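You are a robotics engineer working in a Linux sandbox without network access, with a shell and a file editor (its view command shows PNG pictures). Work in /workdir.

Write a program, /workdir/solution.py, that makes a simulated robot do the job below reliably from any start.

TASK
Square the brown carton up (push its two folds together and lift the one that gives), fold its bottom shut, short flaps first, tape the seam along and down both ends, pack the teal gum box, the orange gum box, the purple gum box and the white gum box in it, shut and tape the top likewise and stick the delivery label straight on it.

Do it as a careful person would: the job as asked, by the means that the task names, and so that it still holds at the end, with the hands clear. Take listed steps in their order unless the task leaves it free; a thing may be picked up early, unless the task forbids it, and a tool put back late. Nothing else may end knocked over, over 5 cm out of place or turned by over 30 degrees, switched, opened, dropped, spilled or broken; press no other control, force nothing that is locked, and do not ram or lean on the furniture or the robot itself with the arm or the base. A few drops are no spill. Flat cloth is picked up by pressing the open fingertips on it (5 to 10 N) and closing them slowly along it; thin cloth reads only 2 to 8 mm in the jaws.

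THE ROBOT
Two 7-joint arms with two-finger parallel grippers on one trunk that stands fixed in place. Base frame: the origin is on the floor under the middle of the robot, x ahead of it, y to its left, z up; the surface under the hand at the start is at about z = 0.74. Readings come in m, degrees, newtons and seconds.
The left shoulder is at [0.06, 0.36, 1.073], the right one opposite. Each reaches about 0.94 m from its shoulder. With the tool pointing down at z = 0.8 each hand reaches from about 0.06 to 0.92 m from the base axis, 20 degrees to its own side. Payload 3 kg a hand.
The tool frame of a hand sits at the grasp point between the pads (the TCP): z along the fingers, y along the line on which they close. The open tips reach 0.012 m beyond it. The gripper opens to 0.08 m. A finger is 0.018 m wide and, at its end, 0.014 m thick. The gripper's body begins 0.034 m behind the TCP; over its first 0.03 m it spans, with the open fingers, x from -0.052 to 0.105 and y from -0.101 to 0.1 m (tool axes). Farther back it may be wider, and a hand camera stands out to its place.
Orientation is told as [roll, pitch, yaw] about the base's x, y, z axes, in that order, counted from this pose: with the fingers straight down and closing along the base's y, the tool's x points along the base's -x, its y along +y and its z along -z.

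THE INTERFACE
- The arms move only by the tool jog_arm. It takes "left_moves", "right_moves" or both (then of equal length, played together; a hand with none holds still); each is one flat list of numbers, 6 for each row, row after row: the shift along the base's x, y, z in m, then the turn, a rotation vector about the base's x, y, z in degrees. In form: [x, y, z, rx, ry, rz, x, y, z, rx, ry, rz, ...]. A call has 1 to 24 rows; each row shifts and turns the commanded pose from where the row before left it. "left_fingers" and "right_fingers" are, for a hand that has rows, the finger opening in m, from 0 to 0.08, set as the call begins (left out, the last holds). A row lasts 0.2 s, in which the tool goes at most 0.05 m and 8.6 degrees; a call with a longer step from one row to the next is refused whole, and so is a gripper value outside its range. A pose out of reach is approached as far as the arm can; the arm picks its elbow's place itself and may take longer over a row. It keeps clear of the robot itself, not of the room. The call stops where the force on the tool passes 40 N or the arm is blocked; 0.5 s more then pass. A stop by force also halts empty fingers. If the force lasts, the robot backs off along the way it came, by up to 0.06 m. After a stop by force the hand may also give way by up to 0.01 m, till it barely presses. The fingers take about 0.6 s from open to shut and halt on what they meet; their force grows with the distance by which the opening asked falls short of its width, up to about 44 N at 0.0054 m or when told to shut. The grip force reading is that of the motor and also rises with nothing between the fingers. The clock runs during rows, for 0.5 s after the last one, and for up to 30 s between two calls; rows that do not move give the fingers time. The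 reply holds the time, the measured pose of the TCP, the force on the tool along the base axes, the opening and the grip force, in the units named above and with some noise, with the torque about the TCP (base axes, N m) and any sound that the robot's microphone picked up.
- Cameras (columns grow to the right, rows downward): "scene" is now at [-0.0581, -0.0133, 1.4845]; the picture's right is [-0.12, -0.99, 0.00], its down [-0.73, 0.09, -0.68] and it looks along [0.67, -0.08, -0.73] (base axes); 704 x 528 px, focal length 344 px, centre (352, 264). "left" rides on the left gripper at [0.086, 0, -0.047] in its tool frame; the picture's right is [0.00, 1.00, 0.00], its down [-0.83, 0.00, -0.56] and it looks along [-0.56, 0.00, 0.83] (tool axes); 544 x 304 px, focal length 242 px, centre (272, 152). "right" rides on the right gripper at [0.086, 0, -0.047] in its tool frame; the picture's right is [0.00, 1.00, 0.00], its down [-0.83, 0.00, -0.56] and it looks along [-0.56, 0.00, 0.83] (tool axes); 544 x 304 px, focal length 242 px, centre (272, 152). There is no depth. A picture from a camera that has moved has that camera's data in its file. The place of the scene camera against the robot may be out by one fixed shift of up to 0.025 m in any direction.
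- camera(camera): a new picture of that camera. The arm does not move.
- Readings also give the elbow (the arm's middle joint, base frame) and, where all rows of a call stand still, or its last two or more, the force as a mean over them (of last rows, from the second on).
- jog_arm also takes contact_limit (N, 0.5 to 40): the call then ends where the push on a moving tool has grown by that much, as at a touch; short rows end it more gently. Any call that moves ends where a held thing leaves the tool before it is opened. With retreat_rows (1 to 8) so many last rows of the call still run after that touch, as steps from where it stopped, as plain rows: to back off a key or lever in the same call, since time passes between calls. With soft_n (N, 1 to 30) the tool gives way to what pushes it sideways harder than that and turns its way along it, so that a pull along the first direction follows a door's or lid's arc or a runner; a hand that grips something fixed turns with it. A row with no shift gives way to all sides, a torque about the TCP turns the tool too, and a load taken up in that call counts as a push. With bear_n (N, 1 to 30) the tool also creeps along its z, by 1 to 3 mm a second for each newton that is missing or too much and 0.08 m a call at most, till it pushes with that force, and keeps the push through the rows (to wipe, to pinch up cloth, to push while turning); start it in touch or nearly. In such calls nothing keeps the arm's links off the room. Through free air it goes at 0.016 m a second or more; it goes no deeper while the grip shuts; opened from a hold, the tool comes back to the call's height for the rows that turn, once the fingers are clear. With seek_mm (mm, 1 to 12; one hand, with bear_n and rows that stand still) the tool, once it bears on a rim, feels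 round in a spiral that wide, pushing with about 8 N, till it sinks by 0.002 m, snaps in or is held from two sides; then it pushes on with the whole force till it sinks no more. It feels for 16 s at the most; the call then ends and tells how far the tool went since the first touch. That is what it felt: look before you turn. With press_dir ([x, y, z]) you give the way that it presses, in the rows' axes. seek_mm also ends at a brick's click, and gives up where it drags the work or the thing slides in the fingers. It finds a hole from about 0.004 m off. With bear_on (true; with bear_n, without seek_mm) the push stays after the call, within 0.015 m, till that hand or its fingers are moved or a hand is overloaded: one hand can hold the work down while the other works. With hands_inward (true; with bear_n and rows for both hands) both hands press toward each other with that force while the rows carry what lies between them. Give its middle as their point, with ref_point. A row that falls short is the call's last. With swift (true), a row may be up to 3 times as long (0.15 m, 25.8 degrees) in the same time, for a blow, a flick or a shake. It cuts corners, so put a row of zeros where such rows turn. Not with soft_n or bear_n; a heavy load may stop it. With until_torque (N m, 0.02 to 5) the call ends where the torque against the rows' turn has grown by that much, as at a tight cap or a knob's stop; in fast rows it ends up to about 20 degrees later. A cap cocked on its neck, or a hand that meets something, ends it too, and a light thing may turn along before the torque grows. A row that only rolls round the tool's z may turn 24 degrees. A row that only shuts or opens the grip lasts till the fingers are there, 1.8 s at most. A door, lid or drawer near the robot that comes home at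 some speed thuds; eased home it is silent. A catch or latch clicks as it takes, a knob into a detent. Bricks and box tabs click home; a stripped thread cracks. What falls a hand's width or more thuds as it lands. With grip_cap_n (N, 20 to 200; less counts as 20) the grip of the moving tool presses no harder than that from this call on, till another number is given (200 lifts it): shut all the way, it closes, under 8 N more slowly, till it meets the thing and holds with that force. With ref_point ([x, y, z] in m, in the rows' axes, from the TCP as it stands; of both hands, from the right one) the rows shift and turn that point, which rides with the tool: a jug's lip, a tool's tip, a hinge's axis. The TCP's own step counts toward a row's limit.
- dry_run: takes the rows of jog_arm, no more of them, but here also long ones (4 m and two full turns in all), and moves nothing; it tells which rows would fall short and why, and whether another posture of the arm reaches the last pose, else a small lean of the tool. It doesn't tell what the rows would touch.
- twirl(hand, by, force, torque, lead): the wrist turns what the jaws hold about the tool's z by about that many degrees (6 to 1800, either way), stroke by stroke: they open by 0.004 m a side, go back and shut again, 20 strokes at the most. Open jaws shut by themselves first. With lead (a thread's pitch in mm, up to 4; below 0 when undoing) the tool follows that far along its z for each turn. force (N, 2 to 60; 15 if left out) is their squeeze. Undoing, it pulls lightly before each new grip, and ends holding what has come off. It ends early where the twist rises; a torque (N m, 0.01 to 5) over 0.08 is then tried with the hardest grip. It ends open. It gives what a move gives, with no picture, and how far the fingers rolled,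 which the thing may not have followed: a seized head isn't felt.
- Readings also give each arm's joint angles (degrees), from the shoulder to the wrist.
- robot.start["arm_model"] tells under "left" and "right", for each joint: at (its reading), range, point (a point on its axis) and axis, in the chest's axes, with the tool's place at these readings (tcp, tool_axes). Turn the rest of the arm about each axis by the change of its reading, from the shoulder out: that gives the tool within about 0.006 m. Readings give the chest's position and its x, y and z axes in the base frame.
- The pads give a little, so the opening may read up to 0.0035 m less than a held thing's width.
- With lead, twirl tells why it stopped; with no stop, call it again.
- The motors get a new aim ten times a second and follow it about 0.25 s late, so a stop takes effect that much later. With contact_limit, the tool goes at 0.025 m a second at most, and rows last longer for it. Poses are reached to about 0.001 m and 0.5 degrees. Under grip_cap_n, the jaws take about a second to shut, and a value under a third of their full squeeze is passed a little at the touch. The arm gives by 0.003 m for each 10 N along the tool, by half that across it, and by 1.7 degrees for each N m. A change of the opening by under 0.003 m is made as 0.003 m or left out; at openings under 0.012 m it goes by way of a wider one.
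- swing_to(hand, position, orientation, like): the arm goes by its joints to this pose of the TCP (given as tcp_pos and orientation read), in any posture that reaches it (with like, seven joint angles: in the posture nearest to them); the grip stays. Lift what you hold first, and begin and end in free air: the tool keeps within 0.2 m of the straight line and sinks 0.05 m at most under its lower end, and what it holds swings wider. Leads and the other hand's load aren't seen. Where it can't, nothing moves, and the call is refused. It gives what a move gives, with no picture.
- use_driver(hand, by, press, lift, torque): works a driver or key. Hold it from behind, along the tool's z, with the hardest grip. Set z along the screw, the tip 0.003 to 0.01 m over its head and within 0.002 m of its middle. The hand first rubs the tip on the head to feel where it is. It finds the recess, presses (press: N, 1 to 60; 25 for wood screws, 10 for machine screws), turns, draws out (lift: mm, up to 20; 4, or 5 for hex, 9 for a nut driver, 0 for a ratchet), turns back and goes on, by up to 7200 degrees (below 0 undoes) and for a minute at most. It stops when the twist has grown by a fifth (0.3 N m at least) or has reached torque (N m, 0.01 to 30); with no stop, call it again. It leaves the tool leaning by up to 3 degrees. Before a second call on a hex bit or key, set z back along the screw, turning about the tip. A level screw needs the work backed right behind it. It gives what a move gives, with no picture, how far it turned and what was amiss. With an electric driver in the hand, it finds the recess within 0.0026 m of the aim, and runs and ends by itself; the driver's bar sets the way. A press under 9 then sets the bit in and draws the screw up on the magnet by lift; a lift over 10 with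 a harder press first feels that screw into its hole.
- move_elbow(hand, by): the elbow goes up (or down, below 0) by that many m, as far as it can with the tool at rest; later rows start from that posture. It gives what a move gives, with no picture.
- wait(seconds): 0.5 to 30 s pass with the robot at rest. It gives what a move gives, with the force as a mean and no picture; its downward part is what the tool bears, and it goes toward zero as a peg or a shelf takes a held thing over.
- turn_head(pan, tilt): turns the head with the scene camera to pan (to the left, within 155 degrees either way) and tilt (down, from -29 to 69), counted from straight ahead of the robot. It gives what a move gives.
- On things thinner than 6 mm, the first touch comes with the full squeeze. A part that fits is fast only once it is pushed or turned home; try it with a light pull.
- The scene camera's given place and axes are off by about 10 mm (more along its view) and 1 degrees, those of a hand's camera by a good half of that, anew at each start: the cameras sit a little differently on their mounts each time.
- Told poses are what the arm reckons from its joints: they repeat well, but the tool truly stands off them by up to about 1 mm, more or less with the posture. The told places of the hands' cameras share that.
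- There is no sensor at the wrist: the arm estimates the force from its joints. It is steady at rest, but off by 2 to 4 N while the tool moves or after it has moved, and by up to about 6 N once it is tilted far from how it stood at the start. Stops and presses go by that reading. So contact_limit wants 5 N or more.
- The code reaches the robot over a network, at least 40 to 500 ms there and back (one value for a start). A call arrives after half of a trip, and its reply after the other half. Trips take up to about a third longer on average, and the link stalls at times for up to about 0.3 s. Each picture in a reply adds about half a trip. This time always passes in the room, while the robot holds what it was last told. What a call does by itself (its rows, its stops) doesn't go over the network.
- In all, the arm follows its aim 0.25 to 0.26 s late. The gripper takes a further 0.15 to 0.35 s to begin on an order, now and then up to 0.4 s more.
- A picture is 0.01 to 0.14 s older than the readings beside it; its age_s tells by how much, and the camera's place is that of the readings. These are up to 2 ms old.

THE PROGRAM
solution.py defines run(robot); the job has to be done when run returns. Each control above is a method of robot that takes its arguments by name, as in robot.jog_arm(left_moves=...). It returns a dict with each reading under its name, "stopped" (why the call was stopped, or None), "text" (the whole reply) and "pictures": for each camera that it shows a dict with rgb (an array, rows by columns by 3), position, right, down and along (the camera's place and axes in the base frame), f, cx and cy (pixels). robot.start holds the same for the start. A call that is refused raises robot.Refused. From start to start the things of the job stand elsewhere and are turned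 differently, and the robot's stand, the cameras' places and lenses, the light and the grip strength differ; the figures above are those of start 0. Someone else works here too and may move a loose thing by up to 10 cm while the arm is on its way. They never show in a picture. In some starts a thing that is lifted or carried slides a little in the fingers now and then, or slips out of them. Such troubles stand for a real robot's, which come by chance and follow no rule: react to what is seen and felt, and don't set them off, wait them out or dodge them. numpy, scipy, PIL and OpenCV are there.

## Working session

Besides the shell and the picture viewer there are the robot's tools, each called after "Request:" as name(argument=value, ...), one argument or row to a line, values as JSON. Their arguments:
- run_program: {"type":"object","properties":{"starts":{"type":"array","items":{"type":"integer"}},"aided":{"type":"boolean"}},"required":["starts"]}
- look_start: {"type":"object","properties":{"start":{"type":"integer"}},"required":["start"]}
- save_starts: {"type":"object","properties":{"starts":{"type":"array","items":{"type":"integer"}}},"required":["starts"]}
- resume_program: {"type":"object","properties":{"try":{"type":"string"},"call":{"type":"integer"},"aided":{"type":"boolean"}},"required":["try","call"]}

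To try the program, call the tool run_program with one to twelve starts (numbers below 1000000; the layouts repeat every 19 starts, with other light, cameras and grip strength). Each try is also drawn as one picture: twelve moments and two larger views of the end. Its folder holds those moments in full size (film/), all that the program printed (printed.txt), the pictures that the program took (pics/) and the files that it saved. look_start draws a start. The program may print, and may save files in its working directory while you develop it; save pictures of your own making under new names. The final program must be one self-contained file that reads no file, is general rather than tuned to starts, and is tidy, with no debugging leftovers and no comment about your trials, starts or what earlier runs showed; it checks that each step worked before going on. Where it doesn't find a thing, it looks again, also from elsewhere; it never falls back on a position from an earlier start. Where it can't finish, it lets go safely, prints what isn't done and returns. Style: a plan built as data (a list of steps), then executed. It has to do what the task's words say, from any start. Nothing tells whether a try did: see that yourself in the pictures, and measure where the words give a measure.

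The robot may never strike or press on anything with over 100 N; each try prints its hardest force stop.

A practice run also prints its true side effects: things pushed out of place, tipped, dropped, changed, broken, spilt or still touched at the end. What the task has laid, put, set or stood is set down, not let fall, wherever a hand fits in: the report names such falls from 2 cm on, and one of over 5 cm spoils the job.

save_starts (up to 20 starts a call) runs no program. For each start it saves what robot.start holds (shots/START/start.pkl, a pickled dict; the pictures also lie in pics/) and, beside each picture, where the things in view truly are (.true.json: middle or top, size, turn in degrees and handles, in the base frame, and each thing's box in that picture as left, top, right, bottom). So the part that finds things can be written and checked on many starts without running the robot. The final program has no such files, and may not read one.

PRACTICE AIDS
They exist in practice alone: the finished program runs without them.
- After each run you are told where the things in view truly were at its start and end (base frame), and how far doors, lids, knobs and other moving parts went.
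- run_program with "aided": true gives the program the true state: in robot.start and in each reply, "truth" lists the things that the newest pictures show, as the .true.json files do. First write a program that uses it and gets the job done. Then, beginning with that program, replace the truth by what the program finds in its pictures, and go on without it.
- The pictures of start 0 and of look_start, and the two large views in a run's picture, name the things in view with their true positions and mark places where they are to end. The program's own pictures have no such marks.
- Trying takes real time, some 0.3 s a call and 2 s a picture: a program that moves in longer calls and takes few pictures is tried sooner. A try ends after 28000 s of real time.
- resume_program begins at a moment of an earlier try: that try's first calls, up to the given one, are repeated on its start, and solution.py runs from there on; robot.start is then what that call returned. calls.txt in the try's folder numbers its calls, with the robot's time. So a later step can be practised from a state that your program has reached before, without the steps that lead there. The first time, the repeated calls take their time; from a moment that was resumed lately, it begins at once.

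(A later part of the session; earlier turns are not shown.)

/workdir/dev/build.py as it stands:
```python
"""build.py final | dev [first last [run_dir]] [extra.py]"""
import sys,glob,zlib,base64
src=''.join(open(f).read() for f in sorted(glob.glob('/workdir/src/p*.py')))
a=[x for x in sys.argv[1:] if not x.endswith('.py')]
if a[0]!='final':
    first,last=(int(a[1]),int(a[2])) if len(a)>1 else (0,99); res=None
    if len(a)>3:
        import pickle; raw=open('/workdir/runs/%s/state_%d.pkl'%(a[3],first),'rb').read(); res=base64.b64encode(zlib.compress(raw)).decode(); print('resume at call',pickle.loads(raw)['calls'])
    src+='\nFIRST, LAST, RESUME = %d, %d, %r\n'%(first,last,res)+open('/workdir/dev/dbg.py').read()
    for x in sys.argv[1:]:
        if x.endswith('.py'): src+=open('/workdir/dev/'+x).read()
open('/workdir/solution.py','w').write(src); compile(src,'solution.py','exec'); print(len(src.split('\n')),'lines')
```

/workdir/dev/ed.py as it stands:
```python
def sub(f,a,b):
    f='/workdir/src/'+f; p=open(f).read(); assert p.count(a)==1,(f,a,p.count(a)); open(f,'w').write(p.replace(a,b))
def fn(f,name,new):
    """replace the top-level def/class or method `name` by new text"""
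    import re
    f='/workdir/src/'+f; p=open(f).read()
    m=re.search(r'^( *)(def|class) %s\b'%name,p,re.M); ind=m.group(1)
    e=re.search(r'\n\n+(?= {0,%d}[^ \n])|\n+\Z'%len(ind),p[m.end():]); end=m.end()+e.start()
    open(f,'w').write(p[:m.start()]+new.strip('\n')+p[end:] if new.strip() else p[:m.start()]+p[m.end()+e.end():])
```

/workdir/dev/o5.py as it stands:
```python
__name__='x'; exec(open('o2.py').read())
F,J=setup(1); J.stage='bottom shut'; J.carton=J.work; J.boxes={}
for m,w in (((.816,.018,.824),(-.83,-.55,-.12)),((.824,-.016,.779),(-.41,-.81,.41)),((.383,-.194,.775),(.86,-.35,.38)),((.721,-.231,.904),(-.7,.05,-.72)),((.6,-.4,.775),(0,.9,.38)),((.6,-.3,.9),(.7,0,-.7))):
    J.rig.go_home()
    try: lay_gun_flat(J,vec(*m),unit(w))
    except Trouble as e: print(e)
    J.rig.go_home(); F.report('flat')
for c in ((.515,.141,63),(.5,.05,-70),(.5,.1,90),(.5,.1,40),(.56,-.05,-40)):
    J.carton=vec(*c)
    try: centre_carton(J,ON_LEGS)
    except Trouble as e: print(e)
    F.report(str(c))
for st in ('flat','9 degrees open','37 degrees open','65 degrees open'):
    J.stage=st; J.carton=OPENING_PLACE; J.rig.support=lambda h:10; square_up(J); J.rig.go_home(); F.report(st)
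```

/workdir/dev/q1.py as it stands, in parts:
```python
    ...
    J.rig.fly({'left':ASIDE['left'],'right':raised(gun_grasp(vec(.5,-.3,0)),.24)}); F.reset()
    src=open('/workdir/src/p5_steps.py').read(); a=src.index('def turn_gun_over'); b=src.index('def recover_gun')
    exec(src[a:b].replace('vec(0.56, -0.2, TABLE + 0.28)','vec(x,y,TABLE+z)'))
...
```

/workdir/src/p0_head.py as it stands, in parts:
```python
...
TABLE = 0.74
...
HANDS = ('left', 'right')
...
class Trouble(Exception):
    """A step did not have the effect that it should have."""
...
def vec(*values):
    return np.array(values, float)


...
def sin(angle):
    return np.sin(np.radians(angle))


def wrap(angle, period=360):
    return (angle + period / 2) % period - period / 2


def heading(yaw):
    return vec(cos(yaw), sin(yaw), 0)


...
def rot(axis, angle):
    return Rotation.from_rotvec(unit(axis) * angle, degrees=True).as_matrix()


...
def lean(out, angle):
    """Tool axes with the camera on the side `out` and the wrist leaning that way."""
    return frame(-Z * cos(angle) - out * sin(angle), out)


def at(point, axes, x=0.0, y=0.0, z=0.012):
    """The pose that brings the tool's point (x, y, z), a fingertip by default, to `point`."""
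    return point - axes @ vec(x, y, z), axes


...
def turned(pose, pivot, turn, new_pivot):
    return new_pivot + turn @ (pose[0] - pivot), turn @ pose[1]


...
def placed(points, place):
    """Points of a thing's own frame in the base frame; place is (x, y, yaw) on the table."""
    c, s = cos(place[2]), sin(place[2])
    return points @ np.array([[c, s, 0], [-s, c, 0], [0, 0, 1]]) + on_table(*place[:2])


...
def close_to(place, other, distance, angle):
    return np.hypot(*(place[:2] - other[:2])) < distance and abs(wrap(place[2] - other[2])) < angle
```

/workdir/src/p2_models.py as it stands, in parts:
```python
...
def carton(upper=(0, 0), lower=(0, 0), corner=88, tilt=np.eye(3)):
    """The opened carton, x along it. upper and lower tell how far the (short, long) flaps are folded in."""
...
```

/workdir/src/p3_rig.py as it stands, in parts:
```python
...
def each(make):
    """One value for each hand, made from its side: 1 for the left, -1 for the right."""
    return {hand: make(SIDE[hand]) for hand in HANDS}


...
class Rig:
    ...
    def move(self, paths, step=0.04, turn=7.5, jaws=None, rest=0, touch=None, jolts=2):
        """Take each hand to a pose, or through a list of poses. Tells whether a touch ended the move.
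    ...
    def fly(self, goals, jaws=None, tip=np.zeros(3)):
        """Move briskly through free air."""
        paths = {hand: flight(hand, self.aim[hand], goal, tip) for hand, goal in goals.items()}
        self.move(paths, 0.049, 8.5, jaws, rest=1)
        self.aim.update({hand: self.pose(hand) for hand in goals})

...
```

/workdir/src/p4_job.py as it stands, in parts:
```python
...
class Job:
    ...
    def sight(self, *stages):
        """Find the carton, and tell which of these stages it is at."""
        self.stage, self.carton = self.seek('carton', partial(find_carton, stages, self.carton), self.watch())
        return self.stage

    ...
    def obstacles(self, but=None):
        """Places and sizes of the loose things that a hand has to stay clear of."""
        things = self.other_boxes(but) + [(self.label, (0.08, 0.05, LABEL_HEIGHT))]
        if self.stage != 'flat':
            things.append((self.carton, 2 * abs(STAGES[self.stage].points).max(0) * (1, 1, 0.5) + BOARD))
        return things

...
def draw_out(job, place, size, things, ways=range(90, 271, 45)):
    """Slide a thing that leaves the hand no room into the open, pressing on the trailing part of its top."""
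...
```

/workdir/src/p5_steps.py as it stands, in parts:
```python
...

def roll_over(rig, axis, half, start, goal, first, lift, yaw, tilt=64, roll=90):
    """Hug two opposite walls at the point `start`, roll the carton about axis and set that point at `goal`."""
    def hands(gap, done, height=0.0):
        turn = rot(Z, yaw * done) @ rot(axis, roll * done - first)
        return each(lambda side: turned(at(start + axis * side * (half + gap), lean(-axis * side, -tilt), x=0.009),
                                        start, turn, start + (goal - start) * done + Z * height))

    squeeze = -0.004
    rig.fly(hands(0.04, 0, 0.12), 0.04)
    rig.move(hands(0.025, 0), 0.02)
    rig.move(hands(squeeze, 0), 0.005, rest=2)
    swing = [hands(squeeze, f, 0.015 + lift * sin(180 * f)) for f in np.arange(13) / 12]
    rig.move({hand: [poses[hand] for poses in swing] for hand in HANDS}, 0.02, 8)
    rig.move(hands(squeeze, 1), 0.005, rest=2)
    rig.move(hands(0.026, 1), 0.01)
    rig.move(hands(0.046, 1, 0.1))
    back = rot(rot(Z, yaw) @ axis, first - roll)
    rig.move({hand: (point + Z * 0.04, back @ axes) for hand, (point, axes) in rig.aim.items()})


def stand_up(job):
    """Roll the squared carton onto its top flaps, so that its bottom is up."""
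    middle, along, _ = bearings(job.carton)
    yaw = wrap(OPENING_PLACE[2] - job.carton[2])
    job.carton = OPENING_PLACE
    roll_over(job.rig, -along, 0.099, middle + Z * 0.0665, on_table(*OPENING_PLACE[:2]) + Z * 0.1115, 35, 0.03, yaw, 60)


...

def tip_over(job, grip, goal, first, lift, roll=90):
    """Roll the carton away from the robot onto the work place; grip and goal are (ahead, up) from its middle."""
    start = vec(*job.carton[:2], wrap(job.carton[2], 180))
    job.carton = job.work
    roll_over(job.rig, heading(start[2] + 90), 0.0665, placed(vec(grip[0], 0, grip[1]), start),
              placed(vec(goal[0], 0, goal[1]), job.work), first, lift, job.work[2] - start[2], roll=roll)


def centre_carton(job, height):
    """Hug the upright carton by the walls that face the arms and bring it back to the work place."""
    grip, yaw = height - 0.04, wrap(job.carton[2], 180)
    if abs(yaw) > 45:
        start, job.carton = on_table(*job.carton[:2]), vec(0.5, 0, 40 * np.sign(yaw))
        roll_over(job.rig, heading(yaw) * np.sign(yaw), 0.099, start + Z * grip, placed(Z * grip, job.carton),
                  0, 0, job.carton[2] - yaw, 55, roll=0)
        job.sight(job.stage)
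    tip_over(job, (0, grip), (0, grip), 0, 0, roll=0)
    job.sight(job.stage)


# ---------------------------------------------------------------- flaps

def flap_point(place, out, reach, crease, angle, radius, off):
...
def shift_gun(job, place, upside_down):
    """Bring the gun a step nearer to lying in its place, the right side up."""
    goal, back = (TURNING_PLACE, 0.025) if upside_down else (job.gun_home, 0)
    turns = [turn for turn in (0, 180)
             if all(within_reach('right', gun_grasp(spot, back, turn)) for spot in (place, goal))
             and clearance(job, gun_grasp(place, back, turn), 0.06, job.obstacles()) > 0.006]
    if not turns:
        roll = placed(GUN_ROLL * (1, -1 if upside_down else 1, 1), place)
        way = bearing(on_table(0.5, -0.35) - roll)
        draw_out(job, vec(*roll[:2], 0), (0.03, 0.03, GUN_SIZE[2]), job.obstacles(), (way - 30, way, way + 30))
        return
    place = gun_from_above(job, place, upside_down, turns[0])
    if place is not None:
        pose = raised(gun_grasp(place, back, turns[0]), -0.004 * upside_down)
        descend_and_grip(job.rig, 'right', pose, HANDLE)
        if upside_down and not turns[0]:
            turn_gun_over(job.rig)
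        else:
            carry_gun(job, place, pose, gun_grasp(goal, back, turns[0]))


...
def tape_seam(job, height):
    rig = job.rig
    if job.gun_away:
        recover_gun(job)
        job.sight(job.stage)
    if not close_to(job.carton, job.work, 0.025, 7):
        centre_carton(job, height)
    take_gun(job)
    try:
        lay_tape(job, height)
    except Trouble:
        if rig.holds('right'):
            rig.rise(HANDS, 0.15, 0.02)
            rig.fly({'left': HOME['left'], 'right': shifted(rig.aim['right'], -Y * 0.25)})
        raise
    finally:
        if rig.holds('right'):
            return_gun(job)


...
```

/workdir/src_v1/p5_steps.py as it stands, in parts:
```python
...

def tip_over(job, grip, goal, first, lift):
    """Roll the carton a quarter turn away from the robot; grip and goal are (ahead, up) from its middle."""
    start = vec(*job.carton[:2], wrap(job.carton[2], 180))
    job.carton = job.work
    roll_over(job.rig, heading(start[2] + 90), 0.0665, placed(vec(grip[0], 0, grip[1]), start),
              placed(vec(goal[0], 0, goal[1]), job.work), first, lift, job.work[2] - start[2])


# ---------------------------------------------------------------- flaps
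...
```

```bash
cd /workdir/dev; cat > /tmp/e1.py <<'EOF'
from ed import *
fn('p5_steps.py','roll_over','''
def roll_over(rig, axis, half, start, goal, yaw, tilt, first=0, lift=0.0, roll=90):
    """Hug two opposite walls at the point `start`, roll the carton about axis and set that point at `goal`."""
    def hands(gap, done, height=0.0):
        turn = rot(Z, yaw * done) @ rot(axis, roll * done - first)
        return each(lambda side: turned(at(start + axis * side * (half + gap), lean(-axis * side, -tilt), x=0.009),
                                        start, turn, start + (goal - start) * done + Z * height))

    squeeze = -0.004
    rig.fly(hands(0.04, 0, 0.12), 0.04)
    rig.move(hands(0.025, 0), 0.02)
    rig.move(hands(squeeze, 0), 0.005, rest=2)
    swing = [hands(squeeze, f, 0.015 + lift * sin(180 * f)) for f in np.arange(13) / 12]
    rig.move({hand: [poses[hand] for poses in swing] for hand in HANDS}, 0.02, 8)
    rig.move(hands(squeeze, 1), 0.005, rest=2)
    rig.move(hands(0.026, 1), 0.01)
    rig.move(hands(0.046, 1, 0.1))
    back = rot(rot(Z, yaw) @ axis, first - roll)
    rig.move({hand: (point + Z * 0.04, back @ axes) for hand, (point, axes) in rig.aim.items()})
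''')
sub('p5_steps.py',"+ Z * 0.1115, 35, 0.03, yaw, 60)","+ Z * 0.1115, yaw, 60, 35, 0.03)")
fn('p5_steps.py','tip_over','''
def tip_over(job, grip, goal, first, lift):
    """Roll the carton away from the robot onto the work place; grip and goal are (ahead, up) from its middle."""
    start = vec(*job.carton[:2], wrap(job.carton[2], 180))
    job.carton = job.work
    roll_over(job.rig, heading(start[2] + 90), 0.0665, placed(vec(grip[0], 0, grip[1]), start),
              placed(vec(goal[0], 0, goal[1]), job.work), job.work[2] - start[2], 64, first, lift)
''')
fn('p5_steps.py','centre_carton','''
def centre_carton(job, height):
    """Hug the upright carton by the walls that face the arms and bring it back to the work place."""
    for _ in range(2):
        if not close_to(job.carton, job.work, 0.025, 7):
            grip, yaw = Z * (height - 0.04), wrap(job.carton[2], 180)
            start = placed(grip, job.carton)
            if abs(yaw) > 50:
                job.carton, axis, half = vec(0.5, 0, 40 * np.sign(yaw)), heading(yaw) * np.sign(yaw), 0.099
            else:
                job.carton, axis, half = job.work, heading(yaw + 90), 0.0665
            roll_over(job.rig, axis, half, start, placed(grip, job.carton), job.carton[2] - yaw, 30, roll=0)
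            job.sight(job.stage)
''')
sub('p5_steps.py',"""    if not close_to(job.carton, job.work, 0.025, 7):
        centre_carton(job, height)
    take_gun""","""    centre_carton(job, height)
    take_gun""")
sub('p5_steps.py',"""    if not turns:
        raise Trouble('no hand can get at the tape gun')
""","""    if not turns:
        draw_out(job, vec(*middle[:2], 0), (0.02, 0.02, middle[2] - TABLE + 0.01), job.obstacles())
        return
""")
EOF
python3 /tmp/e1.py 2>&1 || (cp /tmp/e1.py e_tmp.py; python3 e_tmp.py; rm e_tmp.py); python3 o5.py
```

```text
Traceback (most recent call last):
  File "/tmp/e1.py", line 1, in <module>
    from ed import *
ModuleNotFoundError: No module named 'ed'
   DRAW [0.816 0.018 0.   ]
flat             err   0 tab  101 arms  115 obst   43 | L j4:37 j6 17 | R j4:28 j6 53
   DRAW [ 0.824 -0.016  0.   ]
flat             err   0 tab   56 arms  115 obst   78 | L j4:28 j6 66 | R j2:34 j6 15
flat             err   0 tab   16 arms  115 obst  205 | L j4:28 j6 66 | R j4:2 j6 -18
flat             err   0 tab   16 arms  115 obst  204 | L j4:28 j6 66 | R j4:37 j6 30
flat             err   0 tab   16 arms  115 obst  205 | L j4:28 j6 66 | R j4:36 j6 46
flat             err   0 tab   16 arms  115 obst  204 | L j4:28 j6 66 | R j4:37 j6 59
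(0.515, 0.141, 63) err 186 tab  139 arms   17 obst  165 | L j1:0 j6 -18 | R j5:0 j6 -33
(0.5, 0.05, -70) err 250 tab  139 arms   17 obst  172 | L j1:0 j6 -33 | R j1:0 j6 -18
(0.5, 0.1, 90)   err 250 tab  139 arms   17 obst  172 | L j1:0 j6 -33 | R j1:0 j6 -18
(0.5, 0.1, 40)   err  99 tab  139 arms   17 obst  206 | L j2:0 j6 -18 | R j4:37 j6 32
(0.56, -0.05, -40) err  99 tab  139 arms   17 obst  171 | L j4:34 j6 26 | R j2:0 j6 -13
flat             err   0 tab    2 arms  115 obst  290 | L j4:23 j6 12 | R j4:21 j6 18
9 degrees open   err   0 tab    2 arms  115 obst  290 | L j4:23 j6 8 | R j4:21 j6 21
37 degrees open  err   0 tab    2 arms  115 obst  290 | L j4:23 j6 8 | R j4:22 j6 20
65 degrees open  err   0 tab    2 arms  115 obst  290 | L j4:23 j6 22 | R j4:24 j6 22
```

```bash
cd /workdir/dev; cat > e_tmp.py <<'EOF'
from ed import *
sub('p5_steps.py','''    """Hug two opposite walls at the point `start`, roll the carton about axis and set that point at `goal`."""
    def hands(gap, done, height=0.0):
        turn = rot(Z, yaw * done) @ rot(axis, roll * done - first)
        return each(lambda side: turned(at(start + axis * side * (half + gap), lean(-axis * side, -tilt), x=0.009),
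                                        start, turn, start + (goal - start) * done + Z * height))

    squeeze = -0.004
''','''    """Hug two opposite walls at the point `start`, roll the carton about axis and set that point at `goal`.

    The wrists lean out by `tilt`, with the cameras on the inner side for a roll and else on the outer side.
    """
    squeeze, camera = -0.004, -1 if roll else 1

    def hands(gap, done, height=0.0):
        turn = rot(Z, yaw * done) @ rot(axis, roll * done - first)
        return each(lambda side: turned(
            at(start + axis * side * (half + gap), lean(axis * side * camera, tilt * camera), x=-0.009 * camera),
            start, turn, start + (goal - start) * done + Z * height))

''')
EOF
python3 e_tmp.py; python3 o5.py | sed -n 9,14p;  python3 o2.py '[1]' 4,10,11
```

```text
(0.515, 0.141, 63) err 173 tab  115 arms  109 obst  136 | L j4:12 j6 -1 | R j5:0 j6 -33
(0.5, 0.05, -70) err 173 tab  115 arms  109 obst  172 | L j5:0 j6 -33 | R j4:13 j6 0
(0.5, 0.1, 90)   err 173 tab  115 arms  109 obst  172 | L j5:0 j6 -33 | R j4:12 j6 -1
(0.5, 0.1, 40)   err   0 tab  115 arms  109 obst  206 | L j1:5 j6 -24 | R j4:37 j6 33
(0.56, -0.05, -40) err   0 tab  115 arms  109 obst  140 | L j4:34 j6 26 | R j4:19 j6 8
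flat             err   0 tab    2 arms  115 obst  290 | L j4:24 j6 0 | R j4:21 j6 20
== start 1
4 stand it bott  err   0 tab    7 arms  114 obst  246 | L j4:19 j6 35 | R j4:19 j6 36
10 tip it on end err   0 tab   24 arms  110 obst  231 | L j4:23 j6 30 | R j4:28 j6 41
11 tip it on its err   0 tab   14 arms  110 obst  232 | L j4:20 j6 27 | R j4:24 j6 35
```

```bash
cd /workdir/dev; sed -i 's/job.carton\[2\] - yaw, 30, roll=0/job.carton[2] - yaw, 15, roll=0/; s/grip, yaw = Z \* (height - 0.04)/grip, yaw = Z * (height - 0.03)/' ../src/p5_steps.py; sed -i 's/(.56,-.05,-40))/(.56,-.05,-40),(.5,-.1,49),(.45,0,-49),(.62,.1,20),(.42,.1,-20))/' o5.py; python3 o5.py | sed -n 9,18p
```

```text
(0.515, 0.141, 63) err   0 tab  159 arms   72 obst  152 | L j4:20 j6 8 | R j4:12 j6 4
(0.5, 0.05, -70) err   0 tab  159 arms   72 obst  199 | L j4:12 j6 5 | R j4:20 j6 8
(0.5, 0.1, 90)   err   0 tab  159 arms   72 obst  199 | L j4:12 j6 5 | R j4:20 j6 8
(0.5, 0.1, 40)   err   0 tab  159 arms   72 obst  217 | L j4:11 j6 8 | R j4:37 j6 30
(0.56, -0.05, -40) err   0 tab  159 arms   72 obst  151 | L j4:36 j6 27 | R j4:25 j6 11
(0.5, -0.1, 49)  err   0 tab  159 arms   72 obst  238 | L j4:31 j6 12 | R j4:37 j6 31
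(0.45, 0, -49)   err   0 tab  159 arms   72 obst  226 | L j4:37 j6 26 | R j4:12 j6 4
(0.62, 0.1, 20)  err   0 tab  159 arms   72 obst  166 | L j4:36 j6 26 | R j4:37 j6 30
(0.42, 0.1, -20) err   0 tab  159 arms   72 obst  249 | L j4:23 j6 28 | R j4:24 j6 10
flat             err   0 tab    2 arms  115 obst  290 | L j4:23 j6 8 | R j4:21 j6 18
```

```bash
cd /workdir/dev; python3 build.py dev; nproc; free -g | head -2
```

```text
1798 lines
2
               total        used        free      shared  buff/cache   available
Mem:               3           0           3           0           0           3
```

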